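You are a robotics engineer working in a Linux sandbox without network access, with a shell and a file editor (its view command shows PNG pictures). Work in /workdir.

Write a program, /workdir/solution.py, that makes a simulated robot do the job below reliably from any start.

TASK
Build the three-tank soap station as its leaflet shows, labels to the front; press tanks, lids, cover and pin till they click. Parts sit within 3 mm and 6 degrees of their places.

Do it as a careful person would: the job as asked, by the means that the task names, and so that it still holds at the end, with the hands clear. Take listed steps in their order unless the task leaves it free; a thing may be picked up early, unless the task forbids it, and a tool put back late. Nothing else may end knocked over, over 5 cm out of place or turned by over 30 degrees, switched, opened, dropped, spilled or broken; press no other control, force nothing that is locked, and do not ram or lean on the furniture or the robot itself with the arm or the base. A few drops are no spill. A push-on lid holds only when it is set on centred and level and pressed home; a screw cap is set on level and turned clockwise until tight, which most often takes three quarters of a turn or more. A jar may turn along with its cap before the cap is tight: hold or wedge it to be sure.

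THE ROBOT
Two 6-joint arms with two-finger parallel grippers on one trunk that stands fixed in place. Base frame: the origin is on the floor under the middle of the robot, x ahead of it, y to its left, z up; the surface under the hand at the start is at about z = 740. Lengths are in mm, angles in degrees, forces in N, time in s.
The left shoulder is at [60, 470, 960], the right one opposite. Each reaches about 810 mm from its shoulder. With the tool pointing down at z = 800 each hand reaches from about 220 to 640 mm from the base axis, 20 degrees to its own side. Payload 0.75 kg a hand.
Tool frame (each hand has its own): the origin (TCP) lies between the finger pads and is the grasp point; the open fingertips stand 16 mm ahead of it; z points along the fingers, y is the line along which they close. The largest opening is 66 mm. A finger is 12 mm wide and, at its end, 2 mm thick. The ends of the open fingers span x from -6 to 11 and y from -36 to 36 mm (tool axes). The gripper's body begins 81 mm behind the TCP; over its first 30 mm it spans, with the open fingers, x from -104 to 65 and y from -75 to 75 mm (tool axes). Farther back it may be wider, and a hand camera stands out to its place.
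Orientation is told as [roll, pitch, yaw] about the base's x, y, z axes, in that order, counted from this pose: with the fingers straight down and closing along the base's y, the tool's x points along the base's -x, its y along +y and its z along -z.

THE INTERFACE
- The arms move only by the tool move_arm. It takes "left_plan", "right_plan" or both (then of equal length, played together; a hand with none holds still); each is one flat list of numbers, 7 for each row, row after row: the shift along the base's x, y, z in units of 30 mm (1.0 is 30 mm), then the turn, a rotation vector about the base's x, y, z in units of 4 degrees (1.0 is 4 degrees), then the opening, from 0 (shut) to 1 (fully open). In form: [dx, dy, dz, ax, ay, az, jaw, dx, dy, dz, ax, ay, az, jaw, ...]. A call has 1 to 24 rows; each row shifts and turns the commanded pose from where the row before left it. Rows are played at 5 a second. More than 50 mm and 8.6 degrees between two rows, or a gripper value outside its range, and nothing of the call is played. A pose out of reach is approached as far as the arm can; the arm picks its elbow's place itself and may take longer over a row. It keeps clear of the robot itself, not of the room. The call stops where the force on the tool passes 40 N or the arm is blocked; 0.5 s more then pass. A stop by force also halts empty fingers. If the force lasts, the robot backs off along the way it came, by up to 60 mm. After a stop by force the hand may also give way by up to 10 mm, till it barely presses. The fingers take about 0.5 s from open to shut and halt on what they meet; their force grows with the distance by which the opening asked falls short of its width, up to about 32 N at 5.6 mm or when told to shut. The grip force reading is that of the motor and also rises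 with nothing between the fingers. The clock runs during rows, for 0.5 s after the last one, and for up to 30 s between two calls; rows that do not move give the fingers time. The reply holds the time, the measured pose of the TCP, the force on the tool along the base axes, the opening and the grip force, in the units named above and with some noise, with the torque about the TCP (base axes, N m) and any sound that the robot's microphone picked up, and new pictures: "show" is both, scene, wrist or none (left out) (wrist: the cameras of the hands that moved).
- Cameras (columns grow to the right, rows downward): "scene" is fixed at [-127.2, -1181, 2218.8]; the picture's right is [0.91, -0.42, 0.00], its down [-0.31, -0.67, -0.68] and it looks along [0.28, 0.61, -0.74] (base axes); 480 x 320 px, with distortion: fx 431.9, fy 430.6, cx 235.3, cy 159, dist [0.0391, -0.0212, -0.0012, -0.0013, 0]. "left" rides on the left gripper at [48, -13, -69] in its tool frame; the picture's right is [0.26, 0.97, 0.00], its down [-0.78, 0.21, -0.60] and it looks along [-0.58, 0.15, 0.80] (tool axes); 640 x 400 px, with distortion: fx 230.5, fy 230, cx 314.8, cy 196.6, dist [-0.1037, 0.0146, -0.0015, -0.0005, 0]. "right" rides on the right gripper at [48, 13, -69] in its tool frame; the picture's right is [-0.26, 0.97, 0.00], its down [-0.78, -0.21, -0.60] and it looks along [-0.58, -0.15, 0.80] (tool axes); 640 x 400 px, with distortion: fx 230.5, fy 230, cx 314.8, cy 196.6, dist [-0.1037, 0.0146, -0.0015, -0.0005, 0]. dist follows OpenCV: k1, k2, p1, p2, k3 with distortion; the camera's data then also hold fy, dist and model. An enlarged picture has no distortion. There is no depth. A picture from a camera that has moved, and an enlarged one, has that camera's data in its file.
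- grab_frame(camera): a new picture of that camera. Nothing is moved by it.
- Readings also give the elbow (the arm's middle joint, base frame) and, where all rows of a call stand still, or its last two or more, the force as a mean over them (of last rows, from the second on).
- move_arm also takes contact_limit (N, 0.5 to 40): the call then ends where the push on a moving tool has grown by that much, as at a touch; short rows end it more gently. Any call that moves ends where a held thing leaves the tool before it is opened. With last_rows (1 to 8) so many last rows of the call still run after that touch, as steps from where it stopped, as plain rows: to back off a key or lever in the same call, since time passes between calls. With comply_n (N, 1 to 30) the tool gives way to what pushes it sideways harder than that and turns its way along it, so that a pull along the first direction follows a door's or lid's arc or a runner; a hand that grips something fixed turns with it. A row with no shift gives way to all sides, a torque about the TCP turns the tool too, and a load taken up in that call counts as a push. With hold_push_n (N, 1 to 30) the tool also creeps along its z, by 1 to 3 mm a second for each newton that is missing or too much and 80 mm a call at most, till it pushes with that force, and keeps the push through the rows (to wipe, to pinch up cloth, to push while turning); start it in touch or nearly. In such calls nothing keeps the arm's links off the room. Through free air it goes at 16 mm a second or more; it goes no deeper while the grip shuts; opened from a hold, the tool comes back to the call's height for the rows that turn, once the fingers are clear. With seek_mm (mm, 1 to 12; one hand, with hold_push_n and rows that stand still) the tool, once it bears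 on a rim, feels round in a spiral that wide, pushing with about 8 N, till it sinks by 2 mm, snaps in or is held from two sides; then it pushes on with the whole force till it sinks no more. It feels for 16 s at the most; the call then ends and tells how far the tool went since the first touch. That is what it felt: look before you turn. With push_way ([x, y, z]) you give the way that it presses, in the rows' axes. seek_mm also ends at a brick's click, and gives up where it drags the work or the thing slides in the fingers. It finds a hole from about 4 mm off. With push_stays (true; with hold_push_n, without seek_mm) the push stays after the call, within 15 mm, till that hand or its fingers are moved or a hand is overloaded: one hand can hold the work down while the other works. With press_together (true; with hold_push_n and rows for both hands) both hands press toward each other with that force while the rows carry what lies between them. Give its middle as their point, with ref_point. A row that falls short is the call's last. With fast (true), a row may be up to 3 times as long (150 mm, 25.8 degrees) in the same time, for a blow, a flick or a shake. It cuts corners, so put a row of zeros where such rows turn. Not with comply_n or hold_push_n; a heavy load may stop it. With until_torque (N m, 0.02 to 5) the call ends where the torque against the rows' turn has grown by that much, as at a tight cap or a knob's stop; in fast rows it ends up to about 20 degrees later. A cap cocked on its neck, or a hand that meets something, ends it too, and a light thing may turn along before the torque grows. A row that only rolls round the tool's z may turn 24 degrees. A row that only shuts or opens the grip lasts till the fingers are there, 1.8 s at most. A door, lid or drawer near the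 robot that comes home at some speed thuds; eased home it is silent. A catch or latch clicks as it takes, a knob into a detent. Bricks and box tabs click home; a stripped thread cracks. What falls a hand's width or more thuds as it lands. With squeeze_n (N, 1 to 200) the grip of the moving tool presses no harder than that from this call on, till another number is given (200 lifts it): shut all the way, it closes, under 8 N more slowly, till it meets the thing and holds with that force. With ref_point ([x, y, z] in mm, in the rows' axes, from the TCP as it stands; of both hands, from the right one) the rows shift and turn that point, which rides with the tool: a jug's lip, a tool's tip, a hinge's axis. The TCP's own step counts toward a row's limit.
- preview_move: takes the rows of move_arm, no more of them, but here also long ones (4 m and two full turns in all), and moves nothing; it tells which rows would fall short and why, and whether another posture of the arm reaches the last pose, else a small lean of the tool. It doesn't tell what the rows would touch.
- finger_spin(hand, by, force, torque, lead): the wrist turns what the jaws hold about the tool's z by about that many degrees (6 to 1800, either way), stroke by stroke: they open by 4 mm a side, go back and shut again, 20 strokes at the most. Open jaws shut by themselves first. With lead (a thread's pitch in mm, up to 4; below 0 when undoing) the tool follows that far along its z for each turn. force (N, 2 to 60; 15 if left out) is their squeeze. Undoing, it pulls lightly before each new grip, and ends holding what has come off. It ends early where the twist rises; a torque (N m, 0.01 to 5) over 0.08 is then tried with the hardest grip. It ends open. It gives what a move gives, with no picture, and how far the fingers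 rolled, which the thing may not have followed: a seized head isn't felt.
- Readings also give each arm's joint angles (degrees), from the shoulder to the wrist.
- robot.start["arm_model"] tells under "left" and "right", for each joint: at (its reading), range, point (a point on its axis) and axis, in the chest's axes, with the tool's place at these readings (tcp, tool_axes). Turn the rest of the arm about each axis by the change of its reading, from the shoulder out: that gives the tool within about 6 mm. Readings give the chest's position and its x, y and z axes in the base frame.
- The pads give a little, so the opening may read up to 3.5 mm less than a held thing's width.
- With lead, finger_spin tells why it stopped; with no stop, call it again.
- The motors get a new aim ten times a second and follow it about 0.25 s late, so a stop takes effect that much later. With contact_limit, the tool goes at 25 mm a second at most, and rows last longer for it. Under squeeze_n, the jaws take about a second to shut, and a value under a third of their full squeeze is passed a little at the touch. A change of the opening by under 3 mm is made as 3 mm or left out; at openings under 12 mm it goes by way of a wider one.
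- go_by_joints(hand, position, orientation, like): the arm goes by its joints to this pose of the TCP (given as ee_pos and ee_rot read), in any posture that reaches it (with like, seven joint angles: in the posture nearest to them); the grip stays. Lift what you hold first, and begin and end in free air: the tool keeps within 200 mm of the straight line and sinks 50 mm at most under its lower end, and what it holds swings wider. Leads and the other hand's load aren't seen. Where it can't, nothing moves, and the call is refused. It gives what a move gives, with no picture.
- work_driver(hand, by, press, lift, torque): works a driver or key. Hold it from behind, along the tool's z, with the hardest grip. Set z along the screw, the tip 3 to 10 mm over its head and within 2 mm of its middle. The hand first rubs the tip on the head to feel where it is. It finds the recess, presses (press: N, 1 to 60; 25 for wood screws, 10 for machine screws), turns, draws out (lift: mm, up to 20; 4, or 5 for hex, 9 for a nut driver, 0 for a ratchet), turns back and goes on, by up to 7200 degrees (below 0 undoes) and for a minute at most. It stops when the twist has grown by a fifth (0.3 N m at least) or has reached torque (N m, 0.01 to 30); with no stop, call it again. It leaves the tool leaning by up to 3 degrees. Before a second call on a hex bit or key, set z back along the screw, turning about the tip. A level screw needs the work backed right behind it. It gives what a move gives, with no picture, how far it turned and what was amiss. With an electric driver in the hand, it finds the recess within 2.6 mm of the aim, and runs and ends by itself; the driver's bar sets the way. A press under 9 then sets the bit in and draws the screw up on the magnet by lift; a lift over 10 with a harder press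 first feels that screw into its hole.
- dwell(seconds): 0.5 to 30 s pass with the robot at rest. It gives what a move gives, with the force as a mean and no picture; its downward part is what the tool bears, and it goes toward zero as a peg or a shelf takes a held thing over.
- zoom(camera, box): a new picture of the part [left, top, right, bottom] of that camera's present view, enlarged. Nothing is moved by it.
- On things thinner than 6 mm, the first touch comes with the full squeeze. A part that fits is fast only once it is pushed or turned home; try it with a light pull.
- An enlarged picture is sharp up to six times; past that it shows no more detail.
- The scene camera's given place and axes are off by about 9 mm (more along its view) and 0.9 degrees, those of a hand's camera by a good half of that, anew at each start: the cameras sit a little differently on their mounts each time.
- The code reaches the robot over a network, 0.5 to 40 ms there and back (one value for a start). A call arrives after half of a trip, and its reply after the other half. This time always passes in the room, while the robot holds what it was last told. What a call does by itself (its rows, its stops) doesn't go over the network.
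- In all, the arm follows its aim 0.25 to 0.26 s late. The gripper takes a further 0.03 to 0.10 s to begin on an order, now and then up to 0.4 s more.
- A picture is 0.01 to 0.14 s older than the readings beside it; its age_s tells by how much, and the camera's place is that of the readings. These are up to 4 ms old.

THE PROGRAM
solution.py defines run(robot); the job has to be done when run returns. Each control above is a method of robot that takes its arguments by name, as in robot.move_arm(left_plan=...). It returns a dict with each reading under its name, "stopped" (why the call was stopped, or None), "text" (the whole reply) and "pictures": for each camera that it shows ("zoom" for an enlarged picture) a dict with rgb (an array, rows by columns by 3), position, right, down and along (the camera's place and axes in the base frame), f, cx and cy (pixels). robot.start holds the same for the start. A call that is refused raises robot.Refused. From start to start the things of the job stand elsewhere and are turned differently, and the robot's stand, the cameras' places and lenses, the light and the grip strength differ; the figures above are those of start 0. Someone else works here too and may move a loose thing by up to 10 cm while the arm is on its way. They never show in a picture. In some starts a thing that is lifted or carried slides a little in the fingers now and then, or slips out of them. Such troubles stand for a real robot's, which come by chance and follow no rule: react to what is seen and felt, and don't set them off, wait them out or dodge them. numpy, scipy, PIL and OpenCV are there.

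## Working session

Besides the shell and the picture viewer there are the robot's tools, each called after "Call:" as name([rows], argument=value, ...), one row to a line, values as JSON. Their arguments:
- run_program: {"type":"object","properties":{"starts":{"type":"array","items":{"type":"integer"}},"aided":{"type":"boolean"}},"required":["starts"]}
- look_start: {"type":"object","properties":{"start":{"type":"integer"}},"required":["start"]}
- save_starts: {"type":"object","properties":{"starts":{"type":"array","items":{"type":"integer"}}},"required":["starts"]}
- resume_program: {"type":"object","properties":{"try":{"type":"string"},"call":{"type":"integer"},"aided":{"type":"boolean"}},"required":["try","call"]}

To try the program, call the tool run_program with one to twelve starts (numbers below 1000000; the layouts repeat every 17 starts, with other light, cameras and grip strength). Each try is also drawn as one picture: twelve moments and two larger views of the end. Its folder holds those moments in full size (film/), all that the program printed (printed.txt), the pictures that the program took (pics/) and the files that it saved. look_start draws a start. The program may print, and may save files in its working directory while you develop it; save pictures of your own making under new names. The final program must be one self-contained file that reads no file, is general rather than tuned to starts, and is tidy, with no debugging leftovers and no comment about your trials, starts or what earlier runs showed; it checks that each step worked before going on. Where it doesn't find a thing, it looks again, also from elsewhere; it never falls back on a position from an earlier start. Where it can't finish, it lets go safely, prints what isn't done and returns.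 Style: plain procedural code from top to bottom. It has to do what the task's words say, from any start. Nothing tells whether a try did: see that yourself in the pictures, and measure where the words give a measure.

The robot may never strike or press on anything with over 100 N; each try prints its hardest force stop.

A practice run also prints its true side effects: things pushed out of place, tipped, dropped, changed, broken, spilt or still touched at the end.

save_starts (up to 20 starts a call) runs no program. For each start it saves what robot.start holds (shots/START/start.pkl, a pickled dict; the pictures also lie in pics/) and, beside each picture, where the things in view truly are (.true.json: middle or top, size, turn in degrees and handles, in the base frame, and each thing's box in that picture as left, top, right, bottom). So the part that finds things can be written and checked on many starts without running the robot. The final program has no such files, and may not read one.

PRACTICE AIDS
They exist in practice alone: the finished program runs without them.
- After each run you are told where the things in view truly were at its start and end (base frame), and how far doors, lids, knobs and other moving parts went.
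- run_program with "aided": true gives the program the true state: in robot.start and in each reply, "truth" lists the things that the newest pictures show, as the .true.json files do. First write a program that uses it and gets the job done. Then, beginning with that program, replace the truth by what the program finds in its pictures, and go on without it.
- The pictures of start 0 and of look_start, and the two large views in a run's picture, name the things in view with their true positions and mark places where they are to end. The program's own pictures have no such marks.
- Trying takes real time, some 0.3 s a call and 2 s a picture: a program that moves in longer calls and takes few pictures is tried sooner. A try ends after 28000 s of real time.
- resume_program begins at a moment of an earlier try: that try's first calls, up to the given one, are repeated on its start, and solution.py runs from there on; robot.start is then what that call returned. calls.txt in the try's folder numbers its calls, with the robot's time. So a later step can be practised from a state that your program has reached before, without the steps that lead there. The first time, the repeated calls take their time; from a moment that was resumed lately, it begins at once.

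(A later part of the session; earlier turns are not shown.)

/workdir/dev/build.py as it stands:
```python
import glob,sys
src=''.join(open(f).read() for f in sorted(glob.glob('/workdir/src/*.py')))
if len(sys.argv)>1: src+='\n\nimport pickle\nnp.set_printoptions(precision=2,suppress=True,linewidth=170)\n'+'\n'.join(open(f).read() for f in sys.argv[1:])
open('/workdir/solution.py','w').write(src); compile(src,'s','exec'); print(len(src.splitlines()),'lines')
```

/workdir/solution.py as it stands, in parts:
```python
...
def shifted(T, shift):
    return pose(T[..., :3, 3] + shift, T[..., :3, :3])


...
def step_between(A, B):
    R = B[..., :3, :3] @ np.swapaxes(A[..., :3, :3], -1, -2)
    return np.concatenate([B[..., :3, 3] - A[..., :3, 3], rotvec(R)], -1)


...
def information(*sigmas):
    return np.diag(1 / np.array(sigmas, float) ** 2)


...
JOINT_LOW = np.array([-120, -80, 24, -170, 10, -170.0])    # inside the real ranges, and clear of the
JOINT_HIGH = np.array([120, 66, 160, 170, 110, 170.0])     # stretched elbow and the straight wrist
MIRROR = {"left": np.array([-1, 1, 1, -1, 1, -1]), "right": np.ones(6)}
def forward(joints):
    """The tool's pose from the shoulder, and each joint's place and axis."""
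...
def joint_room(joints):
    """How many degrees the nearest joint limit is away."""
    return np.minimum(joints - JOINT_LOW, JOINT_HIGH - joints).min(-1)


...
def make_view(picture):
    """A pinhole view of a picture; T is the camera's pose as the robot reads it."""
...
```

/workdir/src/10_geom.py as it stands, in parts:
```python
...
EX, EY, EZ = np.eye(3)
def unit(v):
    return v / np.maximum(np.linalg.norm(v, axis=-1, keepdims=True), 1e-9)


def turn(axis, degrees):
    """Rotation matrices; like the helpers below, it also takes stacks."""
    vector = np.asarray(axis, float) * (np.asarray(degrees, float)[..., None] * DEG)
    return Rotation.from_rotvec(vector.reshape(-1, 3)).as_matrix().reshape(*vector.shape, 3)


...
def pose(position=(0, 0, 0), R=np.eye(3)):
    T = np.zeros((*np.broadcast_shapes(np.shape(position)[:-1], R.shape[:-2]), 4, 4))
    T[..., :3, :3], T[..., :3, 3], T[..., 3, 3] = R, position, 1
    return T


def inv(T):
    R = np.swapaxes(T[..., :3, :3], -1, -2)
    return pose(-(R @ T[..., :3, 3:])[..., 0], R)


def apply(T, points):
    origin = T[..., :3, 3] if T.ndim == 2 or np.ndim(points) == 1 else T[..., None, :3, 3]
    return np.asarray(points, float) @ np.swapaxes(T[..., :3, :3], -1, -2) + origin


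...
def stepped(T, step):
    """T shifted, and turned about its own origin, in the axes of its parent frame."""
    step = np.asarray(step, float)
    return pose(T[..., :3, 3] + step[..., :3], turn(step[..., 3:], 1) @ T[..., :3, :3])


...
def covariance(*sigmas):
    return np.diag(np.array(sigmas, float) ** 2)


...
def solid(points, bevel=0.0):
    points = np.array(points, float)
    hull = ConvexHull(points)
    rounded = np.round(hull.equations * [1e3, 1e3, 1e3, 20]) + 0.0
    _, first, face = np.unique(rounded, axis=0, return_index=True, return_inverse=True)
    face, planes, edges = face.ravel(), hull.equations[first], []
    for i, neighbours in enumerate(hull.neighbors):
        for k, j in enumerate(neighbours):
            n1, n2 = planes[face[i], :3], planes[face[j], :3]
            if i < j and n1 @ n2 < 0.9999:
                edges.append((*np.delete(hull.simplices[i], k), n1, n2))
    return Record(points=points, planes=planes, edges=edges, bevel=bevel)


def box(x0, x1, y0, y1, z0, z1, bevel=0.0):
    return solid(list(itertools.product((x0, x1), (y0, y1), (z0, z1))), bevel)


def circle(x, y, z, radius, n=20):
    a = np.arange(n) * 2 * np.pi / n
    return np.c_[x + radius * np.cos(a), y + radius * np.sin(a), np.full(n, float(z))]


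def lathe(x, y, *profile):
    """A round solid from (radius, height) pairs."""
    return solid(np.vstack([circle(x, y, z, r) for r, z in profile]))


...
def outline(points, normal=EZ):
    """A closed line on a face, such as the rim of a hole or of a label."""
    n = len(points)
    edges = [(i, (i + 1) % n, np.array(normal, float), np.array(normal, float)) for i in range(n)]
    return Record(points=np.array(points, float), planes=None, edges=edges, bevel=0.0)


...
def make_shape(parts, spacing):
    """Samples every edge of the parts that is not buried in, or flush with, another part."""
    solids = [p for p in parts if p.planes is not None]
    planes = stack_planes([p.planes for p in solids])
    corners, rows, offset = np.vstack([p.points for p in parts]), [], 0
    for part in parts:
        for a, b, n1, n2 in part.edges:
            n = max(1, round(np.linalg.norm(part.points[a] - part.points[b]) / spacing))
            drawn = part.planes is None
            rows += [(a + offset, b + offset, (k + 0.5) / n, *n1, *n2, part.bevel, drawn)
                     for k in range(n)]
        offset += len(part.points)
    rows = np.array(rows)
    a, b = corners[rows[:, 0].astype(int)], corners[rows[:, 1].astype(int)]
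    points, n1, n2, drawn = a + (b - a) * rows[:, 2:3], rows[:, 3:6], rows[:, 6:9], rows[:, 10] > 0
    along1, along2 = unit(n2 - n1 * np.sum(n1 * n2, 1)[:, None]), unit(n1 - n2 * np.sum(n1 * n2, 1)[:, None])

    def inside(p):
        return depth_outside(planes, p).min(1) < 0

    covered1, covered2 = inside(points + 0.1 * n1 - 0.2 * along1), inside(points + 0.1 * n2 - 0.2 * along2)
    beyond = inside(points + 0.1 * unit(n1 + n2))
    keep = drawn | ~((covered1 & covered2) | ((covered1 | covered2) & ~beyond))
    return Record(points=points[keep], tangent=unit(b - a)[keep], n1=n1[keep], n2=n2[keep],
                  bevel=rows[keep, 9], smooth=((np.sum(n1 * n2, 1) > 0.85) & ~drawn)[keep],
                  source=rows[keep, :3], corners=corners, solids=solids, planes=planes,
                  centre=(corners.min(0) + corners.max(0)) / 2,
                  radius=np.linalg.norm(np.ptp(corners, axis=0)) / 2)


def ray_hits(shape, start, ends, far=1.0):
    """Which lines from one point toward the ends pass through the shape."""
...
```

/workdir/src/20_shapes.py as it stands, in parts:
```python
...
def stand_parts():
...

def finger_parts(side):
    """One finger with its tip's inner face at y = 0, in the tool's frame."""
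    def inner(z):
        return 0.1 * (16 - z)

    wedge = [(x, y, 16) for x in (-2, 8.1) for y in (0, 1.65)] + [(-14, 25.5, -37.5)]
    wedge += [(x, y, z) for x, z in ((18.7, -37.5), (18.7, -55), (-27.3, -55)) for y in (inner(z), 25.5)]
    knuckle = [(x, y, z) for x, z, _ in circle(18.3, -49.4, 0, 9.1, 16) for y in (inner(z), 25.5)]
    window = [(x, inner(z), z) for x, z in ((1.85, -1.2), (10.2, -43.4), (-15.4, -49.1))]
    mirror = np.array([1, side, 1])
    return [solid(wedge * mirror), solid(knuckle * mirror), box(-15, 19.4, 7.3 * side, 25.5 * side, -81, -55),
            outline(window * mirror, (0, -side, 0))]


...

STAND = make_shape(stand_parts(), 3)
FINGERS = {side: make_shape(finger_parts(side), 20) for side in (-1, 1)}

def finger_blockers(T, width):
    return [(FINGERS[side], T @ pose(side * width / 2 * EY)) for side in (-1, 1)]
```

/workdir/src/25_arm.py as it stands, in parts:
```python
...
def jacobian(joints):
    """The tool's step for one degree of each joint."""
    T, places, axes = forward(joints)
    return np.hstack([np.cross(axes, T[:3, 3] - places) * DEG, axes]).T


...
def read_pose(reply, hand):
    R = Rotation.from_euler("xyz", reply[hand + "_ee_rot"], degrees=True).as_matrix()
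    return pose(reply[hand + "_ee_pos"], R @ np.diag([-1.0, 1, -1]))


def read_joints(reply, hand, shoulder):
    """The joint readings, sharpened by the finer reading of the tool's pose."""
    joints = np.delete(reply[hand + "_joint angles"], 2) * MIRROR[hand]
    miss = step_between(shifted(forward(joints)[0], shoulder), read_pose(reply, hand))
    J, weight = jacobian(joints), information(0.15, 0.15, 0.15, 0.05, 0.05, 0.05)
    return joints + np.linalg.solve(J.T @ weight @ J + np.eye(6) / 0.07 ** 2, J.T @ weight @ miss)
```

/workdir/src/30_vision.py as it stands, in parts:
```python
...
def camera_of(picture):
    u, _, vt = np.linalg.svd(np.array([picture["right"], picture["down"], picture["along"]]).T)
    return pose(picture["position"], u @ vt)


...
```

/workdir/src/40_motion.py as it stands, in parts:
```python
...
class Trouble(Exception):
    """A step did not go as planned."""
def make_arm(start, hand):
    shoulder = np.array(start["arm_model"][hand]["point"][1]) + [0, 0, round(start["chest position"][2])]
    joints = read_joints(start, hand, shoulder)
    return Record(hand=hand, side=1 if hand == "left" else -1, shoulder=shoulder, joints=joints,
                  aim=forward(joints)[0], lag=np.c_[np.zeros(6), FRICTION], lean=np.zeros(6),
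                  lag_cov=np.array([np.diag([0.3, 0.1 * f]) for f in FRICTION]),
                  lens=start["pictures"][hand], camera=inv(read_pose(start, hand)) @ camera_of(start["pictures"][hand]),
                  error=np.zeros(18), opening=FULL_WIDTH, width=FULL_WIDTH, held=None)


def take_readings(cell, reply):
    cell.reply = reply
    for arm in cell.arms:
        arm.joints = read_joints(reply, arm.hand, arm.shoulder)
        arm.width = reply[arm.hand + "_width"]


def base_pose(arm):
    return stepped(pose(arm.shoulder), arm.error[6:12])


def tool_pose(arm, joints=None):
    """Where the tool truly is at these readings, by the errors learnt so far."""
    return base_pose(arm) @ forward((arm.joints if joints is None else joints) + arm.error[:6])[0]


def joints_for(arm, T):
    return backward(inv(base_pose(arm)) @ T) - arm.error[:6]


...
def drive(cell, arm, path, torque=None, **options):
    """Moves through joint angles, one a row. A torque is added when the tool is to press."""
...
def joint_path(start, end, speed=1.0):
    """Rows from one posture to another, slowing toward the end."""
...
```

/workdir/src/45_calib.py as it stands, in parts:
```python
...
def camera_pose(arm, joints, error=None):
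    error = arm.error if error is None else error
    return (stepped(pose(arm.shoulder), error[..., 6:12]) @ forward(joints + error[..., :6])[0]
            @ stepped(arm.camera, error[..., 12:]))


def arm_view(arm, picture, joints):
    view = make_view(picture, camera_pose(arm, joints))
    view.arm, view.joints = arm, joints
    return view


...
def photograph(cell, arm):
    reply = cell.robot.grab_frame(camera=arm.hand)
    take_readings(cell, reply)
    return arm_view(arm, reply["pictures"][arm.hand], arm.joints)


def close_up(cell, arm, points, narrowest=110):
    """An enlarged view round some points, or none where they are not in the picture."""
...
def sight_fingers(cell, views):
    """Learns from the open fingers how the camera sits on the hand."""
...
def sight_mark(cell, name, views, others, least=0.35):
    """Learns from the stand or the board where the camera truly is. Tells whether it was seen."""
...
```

View /workdir/dev/m.png

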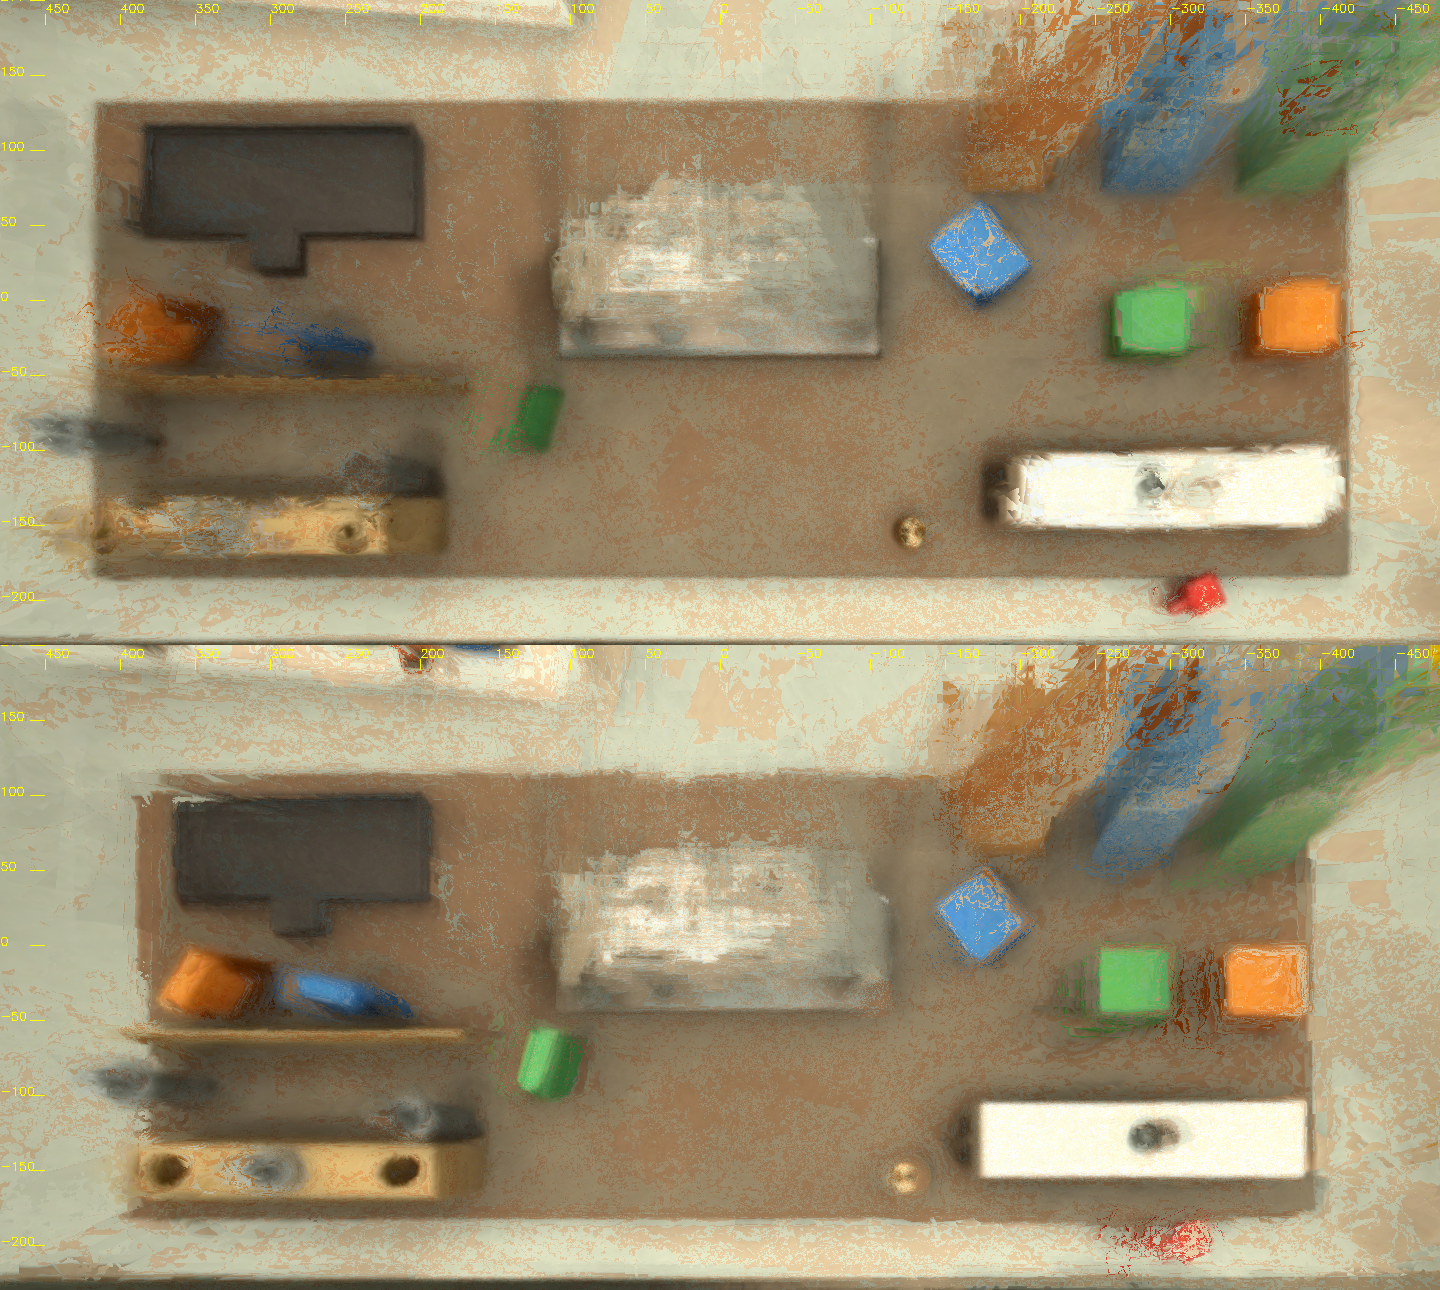

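View /workdir/dev/m1.png

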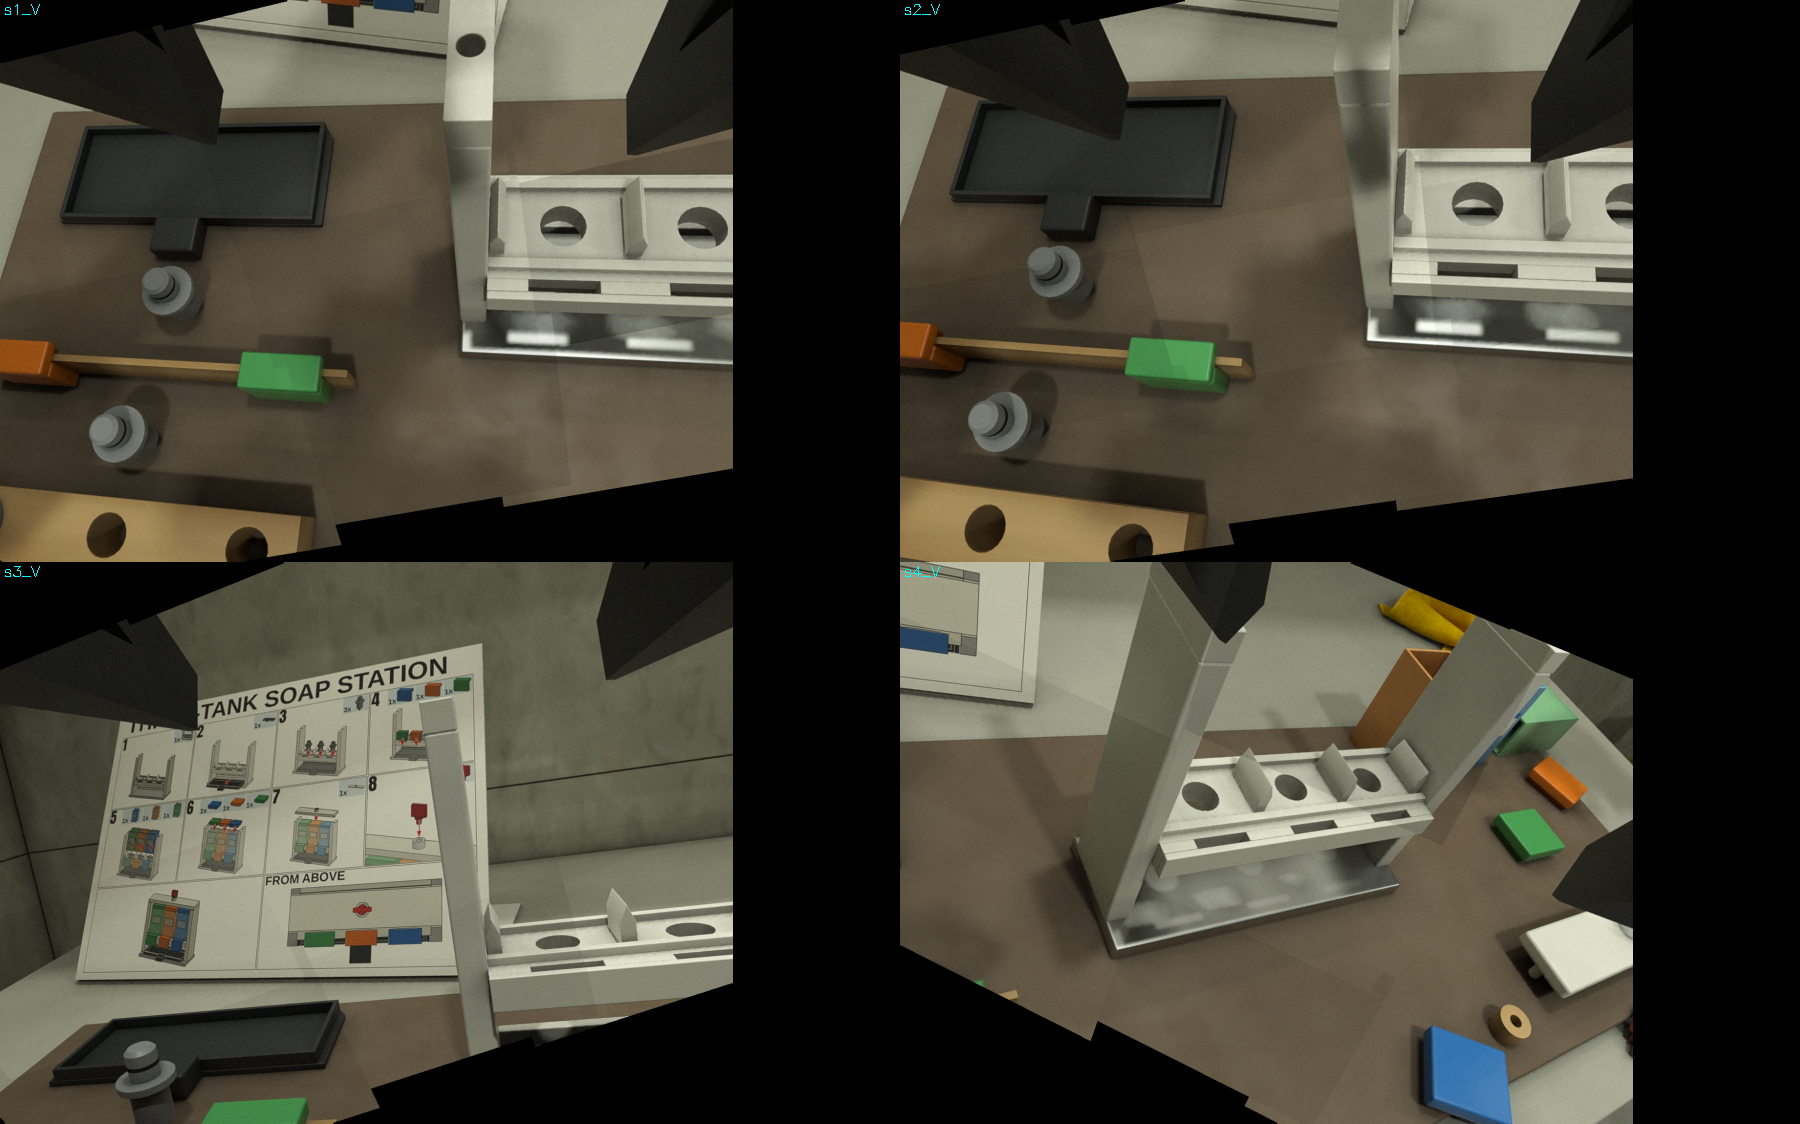

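```bash
cd /workdir; python3 - <<'E'
s=open('src/10_geom.py').read()
s=s.replace('return Record(points=points, planes=planes, edges=edges, bevel=bevel)','return Record(points=points, planes=planes, edges=edges, bevel=bevel, triangles=points[hull.simplices],\n                  low=points.min(0), high=points.max(0))')
s=s.replace('''centre=(corners.min(0) + corners.max(0)) / 2,
                  radius''','''low=corners.min(0), high=corners.max(0), centre=(corners.min(0) + corners.max(0)) / 2,
                  radius''')
s+='''

def surface_points(solids, spacing):
    """Points about that far apart on the solids' faces, their corners first."""
    points = [s.points for s in solids]
    for a, b, c in np.vstack([s.triangles for s in solids]):
        n = int(2 * max(np.linalg.norm(b - a), np.linalg.norm(c - a), np.linalg.norm(c - b)) / spacing) + 1
        i, j = np.triu_indices(n + 1)
        points.append(a + np.outer(i, b - a) / n + np.outer(j - i, c - a) / n)
    points = np.vstack(points)
    return points[np.unique(np.round(points / spacing) + 0.0, axis=0, return_index=True)[1]]


def clearance(points, slack, obstacles, enough=15.0):
    """For each set of points, the least distance from the obstacles, less each point's slack."""
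    least, reach = np.full(len(points), enough), enough + np.broadcast_to(slack, points.shape[:2])
    low, high = points.min(1), points.max(1)
    for shape, T in obstacles:
        middle = apply(T, shape.centre)
        sets = np.flatnonzero(np.linalg.norm(middle - np.clip(middle, low, high), axis=1) < shape.radius + reach.max())
        local = apply(inv(T), points[sets])
        row, column = np.nonzero(np.maximum(shape.low - local, local - shape.high).max(-1) < reach[sets])
        local, row = local[row, column], sets[row]
        spare = reach[row, column]
        for part in shape.solids if len(row) else ():
            near = np.maximum(part.low - local, local - part.high).max(-1) < spare
            distance = (local[near] @ part.planes[:, :3].T + part.planes[:, 3]).max(1)
            np.minimum.at(least, row[near], distance - spare[near] + enough)
    return least
'''
open('src/10_geom.py','w').write(s)
s=open('src/20_shapes.py').read()
s=s.replace('''def finger_parts(side):''','''def board_parts():
    """The board round the stand's first place, with the holders that the parts come in."""
    parts = [box(-183, 133, -417, 417, -10, 0), box(-168, -132, 170, 390, 0, 32), box(-62.5, -57.5, 170, 390, 0, 33),
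             lathe(-155, -122, (10, 0), (10, 16))]
    parts += [box(-150, -110, y - 5, y + 5, 0, 16) for y in (-340, -220)]
    return parts + [outline(circle(-150, y, 32, 10.5)) for y in (205, 280, 355)]


def finger_parts(side):''')
s=s.replace('STAND = make_shape(stand_parts(), 3)','STAND = make_shape(stand_parts(), 3)\nBOARD = make_shape(board_parts(), 5)')
open('src/20_shapes.py','w').write(s)
E
cat > src/50_route.py <<'E'


# ----------------------------------------------------------------------------
# Keeping clear of things: the hand's outline, routes and places to look from
# ----------------------------------------------------------------------------

TABLE_Z, BOARD_Z = 740.0, 750.0
ROOM = make_shape([box(0, 1500, -1200, 1200, 600, TABLE_Z), box(-400, 205, -700, 700, 600, 836),
                   box(-60, 165, 370, 570, 600, 1010), box(-60, 165, -570, -370, 600, 1010),
                   box(-400, -80, -200, 200, 600, 1800)], 500)
BEHIND_BOARD = make_shape([solid([(x, y, z) for x, z in ((170, -10), (270, 290), (600, 290), (600, -10))
                                  for y in (60, 560)]), box(165, 400, -650, -350, -10, 35)], 500)
HAND_BODY = surface_points([box(-38, 38, -76, 76, -100, -81), box(-36, 26, -24, 24, -138, -100),
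                            box(-106, -58, -24, 24, -128, -90), box(-58, -36, -20, 20, -135, -112),
                            lathe(0, 0, (36, -138), (38, -225))], 12)
FINGER_POINTS = np.vstack([(p := surface_points(FINGERS[1].solids, 2.5))[p[:, 2] > -8],
                           (p := surface_points(FINGERS[1].solids, 7))[p[:, 2] <= -8]])
PARKED = np.array([-12, -25, 105, 0, 90, 0.0])


def hand_points(arm, opening):
    """The hand's outline in the tool's frame, and the slack that each point needs."""
    finger = FINGER_POINTS + [0, opening / 2, 0]
    points = np.vstack([finger, finger * [1, -1, 1], HAND_BODY, [[48, -13 * arm.side, -69]]])
    slack = np.r_[np.tile(0.04 * np.maximum(-finger[:, 2], 0), 2), np.full(len(HAND_BODY), 5), 19]
    return points, slack


def arm_clearance(arm, joints, obstacles, opening, load=None, enough=15.0):
    """How far the hand, the forearm and the points of a load stay from the obstacles in each posture."""
    T, places, _ = forward(joints + arm.error[:6])
    points, slack = hand_points(arm, opening)
    if load is not None:
        points, slack = np.vstack([points, load]), np.r_[slack, np.zeros(len(load))]
    forearm = places[:, 2, None] + np.linspace(0.3, 1, 8)[:, None] * (places[:, 3] - places[:, 2])[:, None]
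    world = np.concatenate([apply(base_pose(arm) @ T, points), apply(base_pose(arm), forearm)], 1)
    return clearance(world, np.r_[slack, np.full(8, 42)], obstacles, enough)


def things_in_sight(cell, *but):
    """Shapes and poses of all that is known to stand about, other than what is named or held."""
    things = [*cell.marks.values(), *cell.parts]
    left_out = [id(thing) for thing in (*but, *(arm.held for arm in cell.arms))]
    return [(thing.shape, thing.T) for thing in things if thing.T is not None and id(thing) not in left_out]


def obstacles_of(cell, *but):
    return [(ROOM, np.eye(4)), (BEHIND_BOARD, cell.marks["board"].T)] + things_in_sight(cell, *but)


def load_points(arm):
    return None if arm.held is None else apply(arm.in_hand, arm.held.kind.points)


def raised(joints, degrees):
    return np.clip(joints + [0, -degrees, 0.4 * degrees, 0, 0, 0], JOINT_LOW, JOINT_HIGH)


def find_route(cell, arm, goal):
    """Postures to pass on a free way to the goal: straight, over the top, or by random detours."""
    obstacles, load, start = obstacles_of(cell), load_points(arm), arm.joints
    width = max(arm.opening, arm.width)
    ends = arm_clearance(arm, np.array([start, goal]), obstacles, width, load, 25.0)

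    def free(a, b, near_a, near_b):
        count = int(np.abs(b - a) @ [9, 9, 7, 4, 4, 2] / 14) + 3
        path = np.linspace(a, b, count)
        way = np.linspace(0, 14.0 * count, count)
        need = np.minimum(20, np.minimum(near_a - 1.5 + 0.05 * way, near_b - 1.5 + 0.05 * way[::-1]))
        return all(np.all(arm_clearance(arm, path[k::4], obstacles, width, load, 25.0) >= need[k::4])
                   for k in range(min(4, count)))

    def tucked(joints):
        return np.r_[joints[0], PARKED[1:3], joints[3:]]

    rng, routes = np.random.default_rng(2), [[]]
    for degrees in (8, 16, 28):
        routes += [[raised(goal, degrees)], [raised(start, degrees)], [raised(start, degrees), raised(goal, degrees)]]
    routes += [[raised(start, d), tucked(start), tucked(goal), raised(goal, d)] for d in (20, 8, 0)]
    for _ in range(60):
        first, last = (np.clip(raised(q, 12) + rng.normal(size=6) * 10, JOINT_LOW, JOINT_HIGH) for q in (start, goal))
        routes.append([first, tucked(first), tucked(last), last])
    for route in routes:
        stops, room = [start, *route, goal], [ends[0], *[25] * len(route), ends[1]]
        if all(free(stops[k], stops[k + 1], room[k], room[k + 1]) for k in range(len(stops) - 1)):
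            return stops
    raise Trouble(f"no free way for the {arm.hand} arm")


def travel(cell, arm, goal):
    """Takes an arm to a posture through free air, with the other arm parked."""
    other = cell.arms[arm is cell.arms[0]]
    if goal is not PARKED and np.abs(other.joints - PARKED).max() > 10:
        travel(cell, other, PARKED)
    stops = find_route(cell, arm, goal)
    drive(cell, arm, np.vstack([joint_path(a, b) for a, b in zip(stops, stops[1:])]))


def sphere_directions(count):
    z, angle = 1 - (2 * np.arange(count) + 1) / count, np.arange(count) * np.pi * (3 - 5 ** 0.5)
    return np.c_[np.sqrt(1 - z * z) * np.cos(angle), np.sqrt(1 - z * z) * np.sin(angle), z]


def frames_along(z):
    """Rotations whose third axes are these directions."""
    x = unit(np.cross([0.01, 1, 0.02], z))
    return np.stack([x, np.cross(z, x), z], -1)


def viewpoint(cell, arm, target, toward, distance, but=(), twist=None):
    """A free posture from which the camera sees the target, as nearly from that side as may be."""
    sides = sphere_directions(300)
    sides = sides[(sides @ unit(np.array(toward, float)) > 0.6) & (sides[:, 2] > 0.1)]
    blockers = [thing for thing in things_in_sight(cell, *but) if thing[0] is not BOARD]
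    for shape, T in blockers:
        sides = sides[~ray_hits(shape, apply(inv(T), target), apply(inv(T), target + distance * sides))]
    sides = np.repeat(sides, 12, axis=0)
    R = frames_along(-sides) @ turn(EZ, 30.0 * np.arange(len(sides))) @ turn(EX, -22)
    joints = joints_for(arm, pose(target + distance * sides, R) @ inv(stepped(arm.camera, arm.error[12:])))
    cost = 150 * np.arccos(np.clip(sides @ unit(np.array(toward, float)), -1, 1))
    cost += 0.12 * np.abs(joints - arm.joints)[:, 3:].sum(1) if twist is None else np.abs(joints[:, 5] - twist) / 3
    order = [i for i in np.argsort(cost) if joint_room(joints[i]) > 3]
    for first in range(0, len(order), 20):
        batch = joints[order[first:first + 20]]
        free = arm_clearance(arm, batch, obstacles_of(cell), arm.opening, load_points(arm), 25.0) > 22
        if free.any():
            return batch[free][0]
    return None


def blockers_for(cell, arm, *but):
    """What may hide a thing from this hand's camera."""
    T = tool_pose(arm)
    held = [] if arm.held is None or any(arm.held is b for b in but) else [(arm.held.shape, T @ arm.in_hand)]
    return finger_blockers(T, arm.width) + held + things_in_sight(cell, *but)


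def sight_marks(cell, arm, views):
    return [sight_mark(cell, name, views, blockers_for(cell, arm, mark)) for name, mark in cell.marks.items()]


def wake(robot):
    """Sets up the state, parks both arms and learns how the cameras sit."""
    marks = {"stand": Record(shape=STAND, T=pose((495, -60, BOARD_Z))), "board": Record(shape=BOARD, T=pose((495, -60, BOARD_Z)))}
    cell = Record(robot=robot, arms=[make_arm(robot.start, hand) for hand in ("left", "right")], marks=marks, parts=[],
                  cov=covariance(*ARM_DOUBT, *ARM_DOUBT, 5, 5, 1, 5, 5, 1))
    for arm in cell.arms:
        sight_fingers(cell, [arm_view(arm, robot.start["pictures"][arm.hand], arm.joints)])
        joints = PARKED * [arm.side * -1, 1, 1, 1, 1, 1]
        arm.aim = forward(joints)[0]
        rot = Rotation.from_matrix(arm.aim[:3, :3] @ np.diag([-1.0, 1, -1])).as_euler("xyz", degrees=True)
        take_readings(cell, robot.go_by_joints(hand=arm.hand, position=(arm.aim[:3, 3] + arm.shoulder).tolist(), orientation=rot.tolist(),
                                               like=np.insert(joints * MIRROR[arm.hand], 2, 0).tolist()))
    return cell
E
python3 - <<'E'
s=open('/workdir/src/50_route.py').read()
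s=s.replace('PARKED = np.array([-12, -25, 105, 0, 90, 0.0])\n','')
s=s.replace('np.r_[joints[0], PARKED[1:3], joints[3:]]','np.r_[joints[0], arm.parked[1:3], joints[3:]]')
s=s.replace('''    if goal is not PARKED and np.abs(other.joints - PARKED).max() > 10:
        travel(cell, other, PARKED)''','''    if goal is not arm.parked and np.abs(other.joints - other.parked).max() > 10:
        travel(cell, other, other.parked)''')
s=s.replace("joints = PARKED * [arm.side * -1, 1, 1, 1, 1, 1]","joints = arm.parked")
open('/workdir/src/50_route.py','w').write(s)
s=open('/workdir/src/40_motion.py').read()
s=s.replace('''    return Record(hand=hand, side=1 if hand == "left" else -1, shoulder=shoulder, joints=joints,
''','''    side = 1 if hand == "left" else -1
    return Record(hand=hand, side=side, shoulder=shoulder, joints=joints, parked=np.array([12.0 * side, -25, 105, 0, 85, 0]),
''')
open('/workdir/src/40_motion.py','w').write(s)
E
cat > dev/dbg.py <<'E'
def note(*a): print(*a)
def pack(views): return [Record(jpg=cv2.imencode('.png',v.rgb)[1],K=v.K,hand=v.arm.hand,joints=v.joints,size=v.size) for v in views]
def truth(cell,name): return [t for t in cell.robot.start['truth'] if t['name']==name]
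E
cat > dev/t_collect.py <<'E'
def run(robot):
    cell=wake(robot); L,R=cell.arms; S=np.array(truth(cell,'tank stand')[0]['centre'])-[0,0,100]
    for m in cell.marks.values(): m.T=pose(S)
    seen={}
    def add(r):
        for t in r.get('truth',[]):
            if 'size' in t and t['name'] not in('tank stand','dispenser board') and t['centre'][0]<700 and t['name'].split()[-1] in('plate','pan','lid','tank','pin','unit','cover') and (t['name'],tuple(np.round(np.array(t['centre'])/40))) not in seen and not any(p.t['name']==t['name'] and np.linalg.norm(np.array(p.t['centre'])-t['centre'])<10 for p in cell.parts):
                a,b,c=np.array(t['size'])/2; z0,z1=t['foot_top_z']
                if t['tilt']>45: a=b=max(a,b,c)
                cell.parts.append(Record(t=t,shape=make_shape([box(-a,a,-b,b,z0-t['centre'][2],z1-t['centre'][2])],50),T=pose(t['centre'],turn(EZ,t['yaw']))))
    add(robot.start); data=[]
    for arm in (L,R):
        for tw,dy,to in((0,60,(-.5,.5*arm.side,1)),(-70,150,(-.6,0,1)),(70,250,(-.2,0,1)),(130,100,(-1,.5*arm.side,.8))):
            q=viewpoint(cell,arm,S+[-20,dy*arm.side,40],to,340,but=[cell.marks['stand']],twist=tw); travel(cell,arm,q)
            vs=[photograph(cell,arm)]; add(cell.reply); vs+=close_up(cell,arm,apply(cell.marks['stand'].T,STAND.corners)); sight_marks(cell,arm,vs)
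            sight_fingers(cell,close_up(cell,arm,apply(tool_pose(arm),[[0,-45,16],[0,45,16],[0,0,-15]])))
            data.append(('survey',None,pack(vs)))
        done=set()
        for p in cell.parts:
            t=p.t; key=(t['name'].split()[-1],t['tilt']>45,t['foot_top_z'][0]>751)
            if (t['centre'][1]>S[1])!=(arm is L) or key in done: continue
            done.add(key); c=np.array(t['centre'],float); big=max(t['size'])>150
            for to in((0,0,1),(-1,0,.25),(-.3,1,.25),(-.3,-1,.25),(1,arm.side,.5)):
                q=viewpoint(cell,arm,c,to,230 if big else 190,but=[p])
                if q is None: print('none',t['name'],to); continue
                try: travel(cell,arm,q)
                except Trouble as e: print(e); continue
                vs=[photograph(cell,arm)]; vs+=close_up(cell,arm,apply(p.T,p.shape.corners),narrowest=90); sight_mark(cell,'stand',vs[:1],blockers_for(cell,arm,cell.marks['stand']))
                data.append((t['name'],t,pack(vs)))
    for a in cell.arms: print(a.error,a.lag.T)
    pickle.dump((cell.arms,{k:m.T for k,m in cell.marks.items()},S,[p.t for p in cell.parts],data),open('data.pkl','wb'))
E
python3 dev/build.py dev/dbg.py dev/t_collect.py; time python3 -c "
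import solution as s; print(len(s.HAND_BODY),len(s.FINGER_POINTS),len(s.BOARD.points))"
```

```text
941 lines
564 431 1628
real	0m0.346s
user	0m0.554s
sys	0m0.032s
```

Call:
run_program(starts=[3,11], aided=true)

```text
start 3: the program crashed; ended at 8 s after 4 calls; force stops 0; side effects: none; picture: runs/012_start3/film.png
truly, at the start (base frame, mm): drip pan middle [609.0, 290.0, 758.0], turned -90.0 degrees; pump unit middle [436.0, 357.0, 776.0], turned 126.0 degrees; green push plate middle [542.0, 159.0, 768.0], turned -79.0 degrees; pump unit middle [449.0, 295.0, 776.0], turned 178.0 degrees; orange push plate middle [483.0, 360.0, 772.0], turned -90.0 degrees; pump unit middle [457.0, 220.0, 763.0], turned -124.0 degrees; blue push plate middle [370.0, 403.0, 768.0], turned -148.0 degrees; soap tank middle [640.0, -370.0, 799.0], turned -90.0 degrees; soap lid middle [534.0, -271.0, 758.0], turned -40.0 degrees; lotion tank middle [628.0, -168.0, 773.0], turned 76.0 degrees; lotion lid middle [519.0, -386.0, 758.0], turned 151.0 degrees; gel tank middle [640.0, -280.0, 799.0], turned -90.0 degrees; gel lid middle [490.0, -165.0, 758.0], turned 34.0 degrees; top cover middle [415.0, -280.0, 772.0], turned -90.0 degrees; lock pin middle [440.0, 115.0, 756.0], turned 52.0 degrees; tank stand middle [545.0, 0.0, 850.0], turned -90.0 degrees
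truly, at the end (base frame, mm): drip pan middle [609.0, 290.0, 758.0], turned -90.0 degrees; pump unit middle [436.0, 357.0, 776.0], turned 126.0 degrees; green push plate middle [542.0, 159.0, 768.0], turned -79.0 degrees; pump unit middle [449.0, 295.0, 776.0], turned 178.0 degrees; orange push plate middle [483.0, 360.0, 772.0], turned -90.0 degrees; pump unit middle [457.0, 220.0, 763.0], turned -124.0 degrees; blue push plate middle [370.0, 403.0, 768.0], turned -148.0 degrees; soap tank middle [640.0, -370.0, 799.0], turned -90.0 degrees; soap lid middle [534.0, -271.0, 758.0], turned -40.0 degrees; lotion tank middle [628.0, -168.0, 773.0], turned 76.0 degrees; lotion lid middle [519.0, -386.0, 758.0], turned 151.0 degrees; gel tank middle [640.0, -280.0, 799.0], turned -90.0 degrees; gel lid middle [490.0, -165.0, 758.0], turned 34.0 degrees; top cover middle [415.0, -280.0, 772.0], turned -90.0 degrees; lock pin middle [440.0, 115.0, 756.0], turned 52.0 degrees; tank stand middle [545.0, 0.0, 850.0], turned -90.0 degrees
Traceback (most recent call last):
  File "solution.py", line 925, in run
    vs=[photograph(cell,arm)]; add(cell.reply); vs+=close_up(cell,arm,apply(cell.marks['stand'].T,STAND.corners)); sight_marks(cell,arm,vs)
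        ~~~~~~~~~~^^^^^^^^^^
  File "solution.py", line 674, in photograph
    take_readings(cell, reply)
    ~~~~~~~~~~~~~^^^^^^^^^^^^^
  File "solution.py", line 562, in take_readings
    arm.joints = read_joints(reply, arm.hand, arm.shoulder)
                 ~~~~~~~~~~~^^^^^^^^^^^^^^^^^^^^^^^^^^^^^^^
  File "solution.py", line 316, in read_joints
    joints = np.delete(reply[hand + "_joint angles"], 2) * MIRROR[hand]
                       ~~~~~^^^^^^^^^^^^^^^^^^^^^^^^
KeyError: 'left_joint angles'

start 11: the program crashed; ended at 9 s after 4 calls; force stops 0; side effects: none; picture: runs/012_start11/film.png
truly, at the start (base frame, mm): drip pan middle [509.0, 190.0, 758.0], turned -90.0 degrees; pump unit middle [295.0, 255.0, 778.0], turned -90.0 degrees; green push plate middle [457.0, 55.0, 768.0], turned -79.0 degrees; pump unit middle [295.0, 180.0, 778.0], turned -90.0 degrees; orange push plate middle [436.0, 213.0, 768.0], turned -84.0 degrees; pump unit middle [295.0, 105.0, 778.0], turned -90.0 degrees; blue push plate middle [409.0, 370.0, 750.0], turned 18.0 degrees; soap tank middle [524.0, -506.0, 773.0], turned -139.0 degrees; soap lid middle [425.0, -380.0, 758.0], turned -90.0 degrees; lotion tank middle [521.0, -267.0, 773.0], turned -117.0 degrees; lotion lid middle [445.0, -486.0, 758.0], turned 74.0 degrees; gel tank middle [540.0, -380.0, 799.0], turned -90.0 degrees; gel lid middle [358.0, -178.0, 758.0], turned 179.0 degrees; top cover middle [315.0, -380.0, 772.0], turned -90.0 degrees; lock pin middle [299.0, 20.0, 756.0], turned 117.0 degrees; tank stand middle [445.0, -100.0, 850.0], turned -90.0 degrees
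truly, at the end (base frame, mm): drip pan middle [509.0, 190.0, 758.0], turned -90.0 degrees; pump unit middle [295.0, 255.0, 778.0], turned -90.0 degrees; green push plate middle [457.0, 55.0, 768.0], turned -79.0 degrees; pump unit middle [295.0, 180.0, 778.0], turned -90.0 degrees; orange push plate middle [436.0, 213.0, 768.0], turned -84.0 degrees; pump unit middle [295.0, 105.0, 778.0], turned -90.0 degrees; blue push plate middle [409.0, 370.0, 750.0], turned 18.0 degrees; soap tank middle [524.0, -506.0, 773.0], turned -139.0 degrees; soap lid middle [425.0, -380.0, 758.0], turned -90.0 degrees; lotion tank middle [521.0, -267.0, 773.0], turned -117.0 degrees; lotion lid middle [445.0, -486.0, 758.0], turned 74.0 degrees; gel tank middle [540.0, -380.0, 799.0], turned -90.0 degrees; gel lid middle [358.0, -178.0, 758.0], turned 179.0 degrees; top cover middle [315.0, -380.0, 772.0], turned -90.0 degrees; lock pin middle [299.0, 20.0, 756.0], turned 117.0 degrees; tank stand middle [445.0, -100.0, 850.0], turned -90.0 degrees
Traceback (most recent call last):
  File "solution.py", line 925, in run
    vs=[photograph(cell,arm)]; add(cell.reply); vs+=close_up(cell,arm,apply(cell.marks['stand'].T,STAND.corners)); sight_marks(cell,arm,vs)
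        ~~~~~~~~~~^^^^^^^^^^
  File "solution.py", line 674, in photograph
    take_readings(cell, reply)
    ~~~~~~~~~~~~~^^^^^^^^^^^^^
  File "solution.py", line 562, in take_readings
    arm.joints = read_joints(reply, arm.hand, arm.shoulder)
                 ~~~~~~~~~~~^^^^^^^^^^^^^^^^^^^^^^^^^^^^^^^
  File "solution.py", line 316, in read_joints
    joints = np.delete(reply[hand + "_joint angles"], 2) * MIRROR[hand]
                       ~~~~~^^^^^^^^^^^^^^^^^^^^^^^^
KeyError: 'left_joint angles'
```

```bash
cd /workdir; python3 - <<'E'
s=open('src/25_arm.py').read()
a=s.index('def read_joints')
s=s[:a]+'''def joints_near(joints, T):
    """Joint readings, sharpened by the finer reading of the tool's pose from the shoulder."""
    J, weight = jacobian(joints), information(0.15, 0.15, 0.15, 0.05, 0.05, 0.05)
    miss = step_between(forward(joints)[0], T)
    return joints + np.linalg.solve(J.T @ weight @ J + np.eye(6) / 0.1 ** 2, J.T @ weight @ miss)


def read_joints(reply, hand, shoulder):
    joints = np.delete(reply[hand + "_joint angles"], 2) * MIRROR[hand]
    return joints_near(joints, shifted(read_pose(reply, hand), -shoulder))
'''
open('src/25_arm.py','w').write(s)
s=open('src/45_calib.py').read()
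s=s.replace('''def arm_view(arm, picture, joints):
    view = make_view(picture, camera_pose(arm, joints))
    view.arm, view.joints = arm, joints
''','''def arm_view(arm, picture):
    arm.joints = joints_near(arm.joints, shifted(camera_of(picture) @ inv(arm.camera), -arm.shoulder))
    view = make_view(picture, camera_pose(arm, arm.joints))
    view.arm, view.joints = arm, arm.joints
''')
s=s.replace('''    reply = cell.robot.grab_frame(camera=arm.hand)
    take_readings(cell, reply)
    return arm_view(arm, reply["pictures"][arm.hand], arm.joints)''','''    return arm_view(arm, cell.robot.grab_frame(camera=arm.hand)["pictures"][arm.hand])''')
s=s.replace('''    take_readings(cell, reply)
    return [arm_view(arm, reply["pictures"]["zoom"], arm.joints)]''','''    return [arm_view(arm, reply["pictures"]["zoom"])]''')
open('src/45_calib.py','w').write(s)
s=open('src/50_route.py').read()
s=s.replace('robot.start["pictures"][arm.hand], arm.joints)','robot.start["pictures"][arm.hand])')
open('src/50_route.py','w').write(s)
s=open('dev/t_collect.py').read()
s=s.replace('add(cell.reply);','add(robot.grab_frame(camera=arm.hand));')
open('dev/t_collect.py','w').write(s)
E
python3 dev/build.py dev/dbg.py dev/t_collect.py; python3 -m pyflakes solution.py 2>&1 | head -3
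```

```text
943 lines
python3.13: No module named pyflakes
```

Call:
run_program(starts=[3], aided=true)

```text
start 3: the program ran to its end; ended at 404 s after 225 calls; force stops 0; side effects: none; picture: runs/013_start3/film.png
truly, at the start (base frame, mm): drip pan middle [609.0, 290.0, 758.0], turned -90.0 degrees; pump unit middle [436.0, 357.0, 776.0], turned 126.0 degrees; green push plate middle [542.0, 159.0, 768.0], turned -79.0 degrees; pump unit middle [449.0, 295.0, 776.0], turned 178.0 degrees; orange push plate middle [483.0, 360.0, 772.0], turned -90.0 degrees; pump unit middle [457.0, 220.0, 763.0], turned -124.0 degrees; blue push plate middle [370.0, 403.0, 768.0], turned -148.0 degrees; soap tank middle [640.0, -370.0, 799.0], turned -90.0 degrees; soap lid middle [534.0, -271.0, 758.0], turned -40.0 degrees; lotion tank middle [628.0, -168.0, 773.0], turned 76.0 degrees; lotion lid middle [519.0, -386.0, 758.0], turned 151.0 degrees; gel tank middle [640.0, -280.0, 799.0], turned -90.0 degrees; gel lid middle [490.0, -165.0, 758.0], turned 34.0 degrees; top cover middle [415.0, -280.0, 772.0], turned -90.0 degrees; lock pin middle [440.0, 115.0, 756.0], turned 52.0 degrees; tank stand middle [545.0, 0.0, 850.0], turned -90.0 degrees
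truly, at the end (base frame, mm): drip pan middle [609.0, 290.0, 758.0], turned -90.0 degrees; pump unit middle [438.0, 406.0, 763.0], turned 162.0 degrees; green push plate middle [542.0, 159.0, 768.0], turned -79.0 degrees; pump unit middle [449.0, 295.0, 776.0], turned 178.0 degrees; orange push plate middle [483.0, 360.0, 772.0], turned -90.0 degrees; pump unit middle [457.0, 220.0, 763.0], turned -124.0 degrees; blue push plate middle [370.0, 403.0, 768.0], turned -148.0 degrees; soap tank middle [640.0, -370.0, 799.0], turned -90.0 degrees; soap lid middle [534.0, -271.0, 758.0], turned -41.0 degrees; lotion tank middle [628.0, -168.0, 773.0], turned 76.0 degrees; lotion lid middle [519.0, -386.0, 758.0], turned 151.0 degrees; gel tank middle [640.0, -280.0, 799.0], turned -90.0 degrees; gel lid middle [490.0, -165.0, 758.0], turned 34.0 degrees; top cover middle [415.0, -280.0, 772.0], turned -90.0 degrees; lock pin middle [440.0, 115.0, 756.0], turned 52.0 degrees; microfibre cloth middle [809.0, -483.0, 760.0], its own corners [[782.0, -383.0, 743.0], [789.0, -523.0, 742.0], [777.0, -576.0, 767.0], [900.0, -371.0, 742.0]], 31% lying open
02  3.46  0.67 -0.53  0.38] [3.09 2.9  3.24 0.4  0.44 0.49]
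board right 0.69 357 [-0.14 -1.34  0.49 -0.03 -0.09  0.04] [0.54 0.65 0.54 0.11 0.12 0.12]
stand right 0.46 254 [1.01 0.98 0.62 0.07 0.12 0.05] [1.58 1.38 1.48 0.21 0.19 0.15]
board right 0.85 150 [ 0.93 -0.36  1.07 -0.02 -0.1   0.03] [0.66 0.58 0.68 0.12 0.12 0.13]
stand right 0.53 2877 [-2.4   2.01 -1.02 -0.04  0.13  0.15] [1.38 0.88 1.15 0.11 0.17 0.14]
board right 0.37 133 [ 0.48 -0.5  -0.67  0.22 -0.04  0.05] [0.55 0.55 0.53 0.09 0.1  0.09]
stand right 0.36 22 [ 1.13 -0.45 -0.95 -0.06 -0.02 -0.04] [0.84 0.88 0.8  0.12 0.15 0.1 ]
stand right 0.0 0 [0. 0. 0. 0. 0. 0.] [0.85 0.82 0.96 0.13 0.11 0.11]
stand right 0.0 0 [0. 0. 0. 0. 0. 0.] [0.72 0.71 0.88 0.11 0.15 0.1 ]
stand right 0.3 407 [ 1.33  0.14  1.76  0.19  0.16 -0.1 ] [1.37 1.27 1.75 0.21 0.2  0.16]
stand right 0.48 837 [ 2.4   1.39  1.2   0.06  0.17 -0.09] [1.18 1.07 1.28 0.16 0.22 0.12]
stand right 0.0 0 [0. 0. 0. 0. 0. 0.] [0.67 0.57 0.71 0.1  0.12 0.1 ]
stand right 0.61 116 [-1.31  0.5  -0.9  -0.01  0.09  0.07] [0.88 0.72 0.87 0.1  0.11 0.12]
stand right 0.0 0 [0. 0. 0. 0. 0. 0.] [0.55 0.54 0.62 0.1  0.13 0.11]
stand right 0.46 397 [-2.23  0.27  0.45  0.04  0.06  0.28] [1.04 0.73 0.8  0.12 0.16 0.12]
stand right 0.55 508 [ 0.55 -0.02 -0.14 -0.    0.08 -0.13] [0.61 0.61 0.61 0.1  0.13 0.1 ]
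stand right 0.38 218 [ 0.26  0.51 -0.43 -0.01  0.01  0.01] [0.65 0.63 0.65 0.1  0.1  0.09]
stand right 0.0 0 [0. 0. 0. 0. 0. 0.] [0.49 0.46 0.64 0.09 0.1  0.09]
none lotion tank (-0.3, 1, 0.25)
stand right 0.51 254 [ 0.9  -0.13  0.98  0.05 -0.11 -0.13] [0.62 0.58 0.75 0.11 0.11 0.11]
stand right 0.44 313 [ 0.05 -0.12 -0.1   0.02  0.05 -0.05] [0.54 0.49 0.56 0.1  0.11 0.1 ]
stand right 0.0 0 [0. 0. 0. 0. 0. 0.] [0.66 0.59 0.73 0.09 0.11 0.1 ]
stand right 0.49 445 [-0.71  0.52 -0.84 -0.06  0.05  0.06] [0.7  0.9  0.88 0.11 0.11 0.12]
stand right 0.0 0 [0. 0. 0. 0. 0. 0.] [0.6  0.51 0.65 0.1  0.13 0.1 ]
stand right 0.47 960 [ 0.14 -0.19 -0.03  0.02  0.01 -0.01] [0.98 0.81 0.95 0.13 0.13 0.11]
stand right 0.67 35 [-1.6  -0.33  0.09  0.01  0.05  0.04] [0.69 0.56 0.83 0.11 0.12 0.09]
[-0.11 -0.24  0.34  0.11  0.51 -1.95  0.26  0.1   2.33  0.16  0.2  -0.05  3.18  2.92  4.    0.17 -0.51 -0.45] [[-0.17 -0.39 -0.53 -0.15 -0.06 -0.19]
 [ 0.15  0.85  0.4   0.36  0.39  0.21]]
[-0.3   0.26 -0.14  0.72  3.23 -5.59  5.23  0.65  1.34 -0.09  0.11 -0.09  3.69 -5.48 -0.43 -0.14 -0.38  0.26] [[ 0.02 -1.39 -0.04  0.3   0.1   0.14]
 [ 0.19  1.    0.46  0.28  0.16  0.24]]
```

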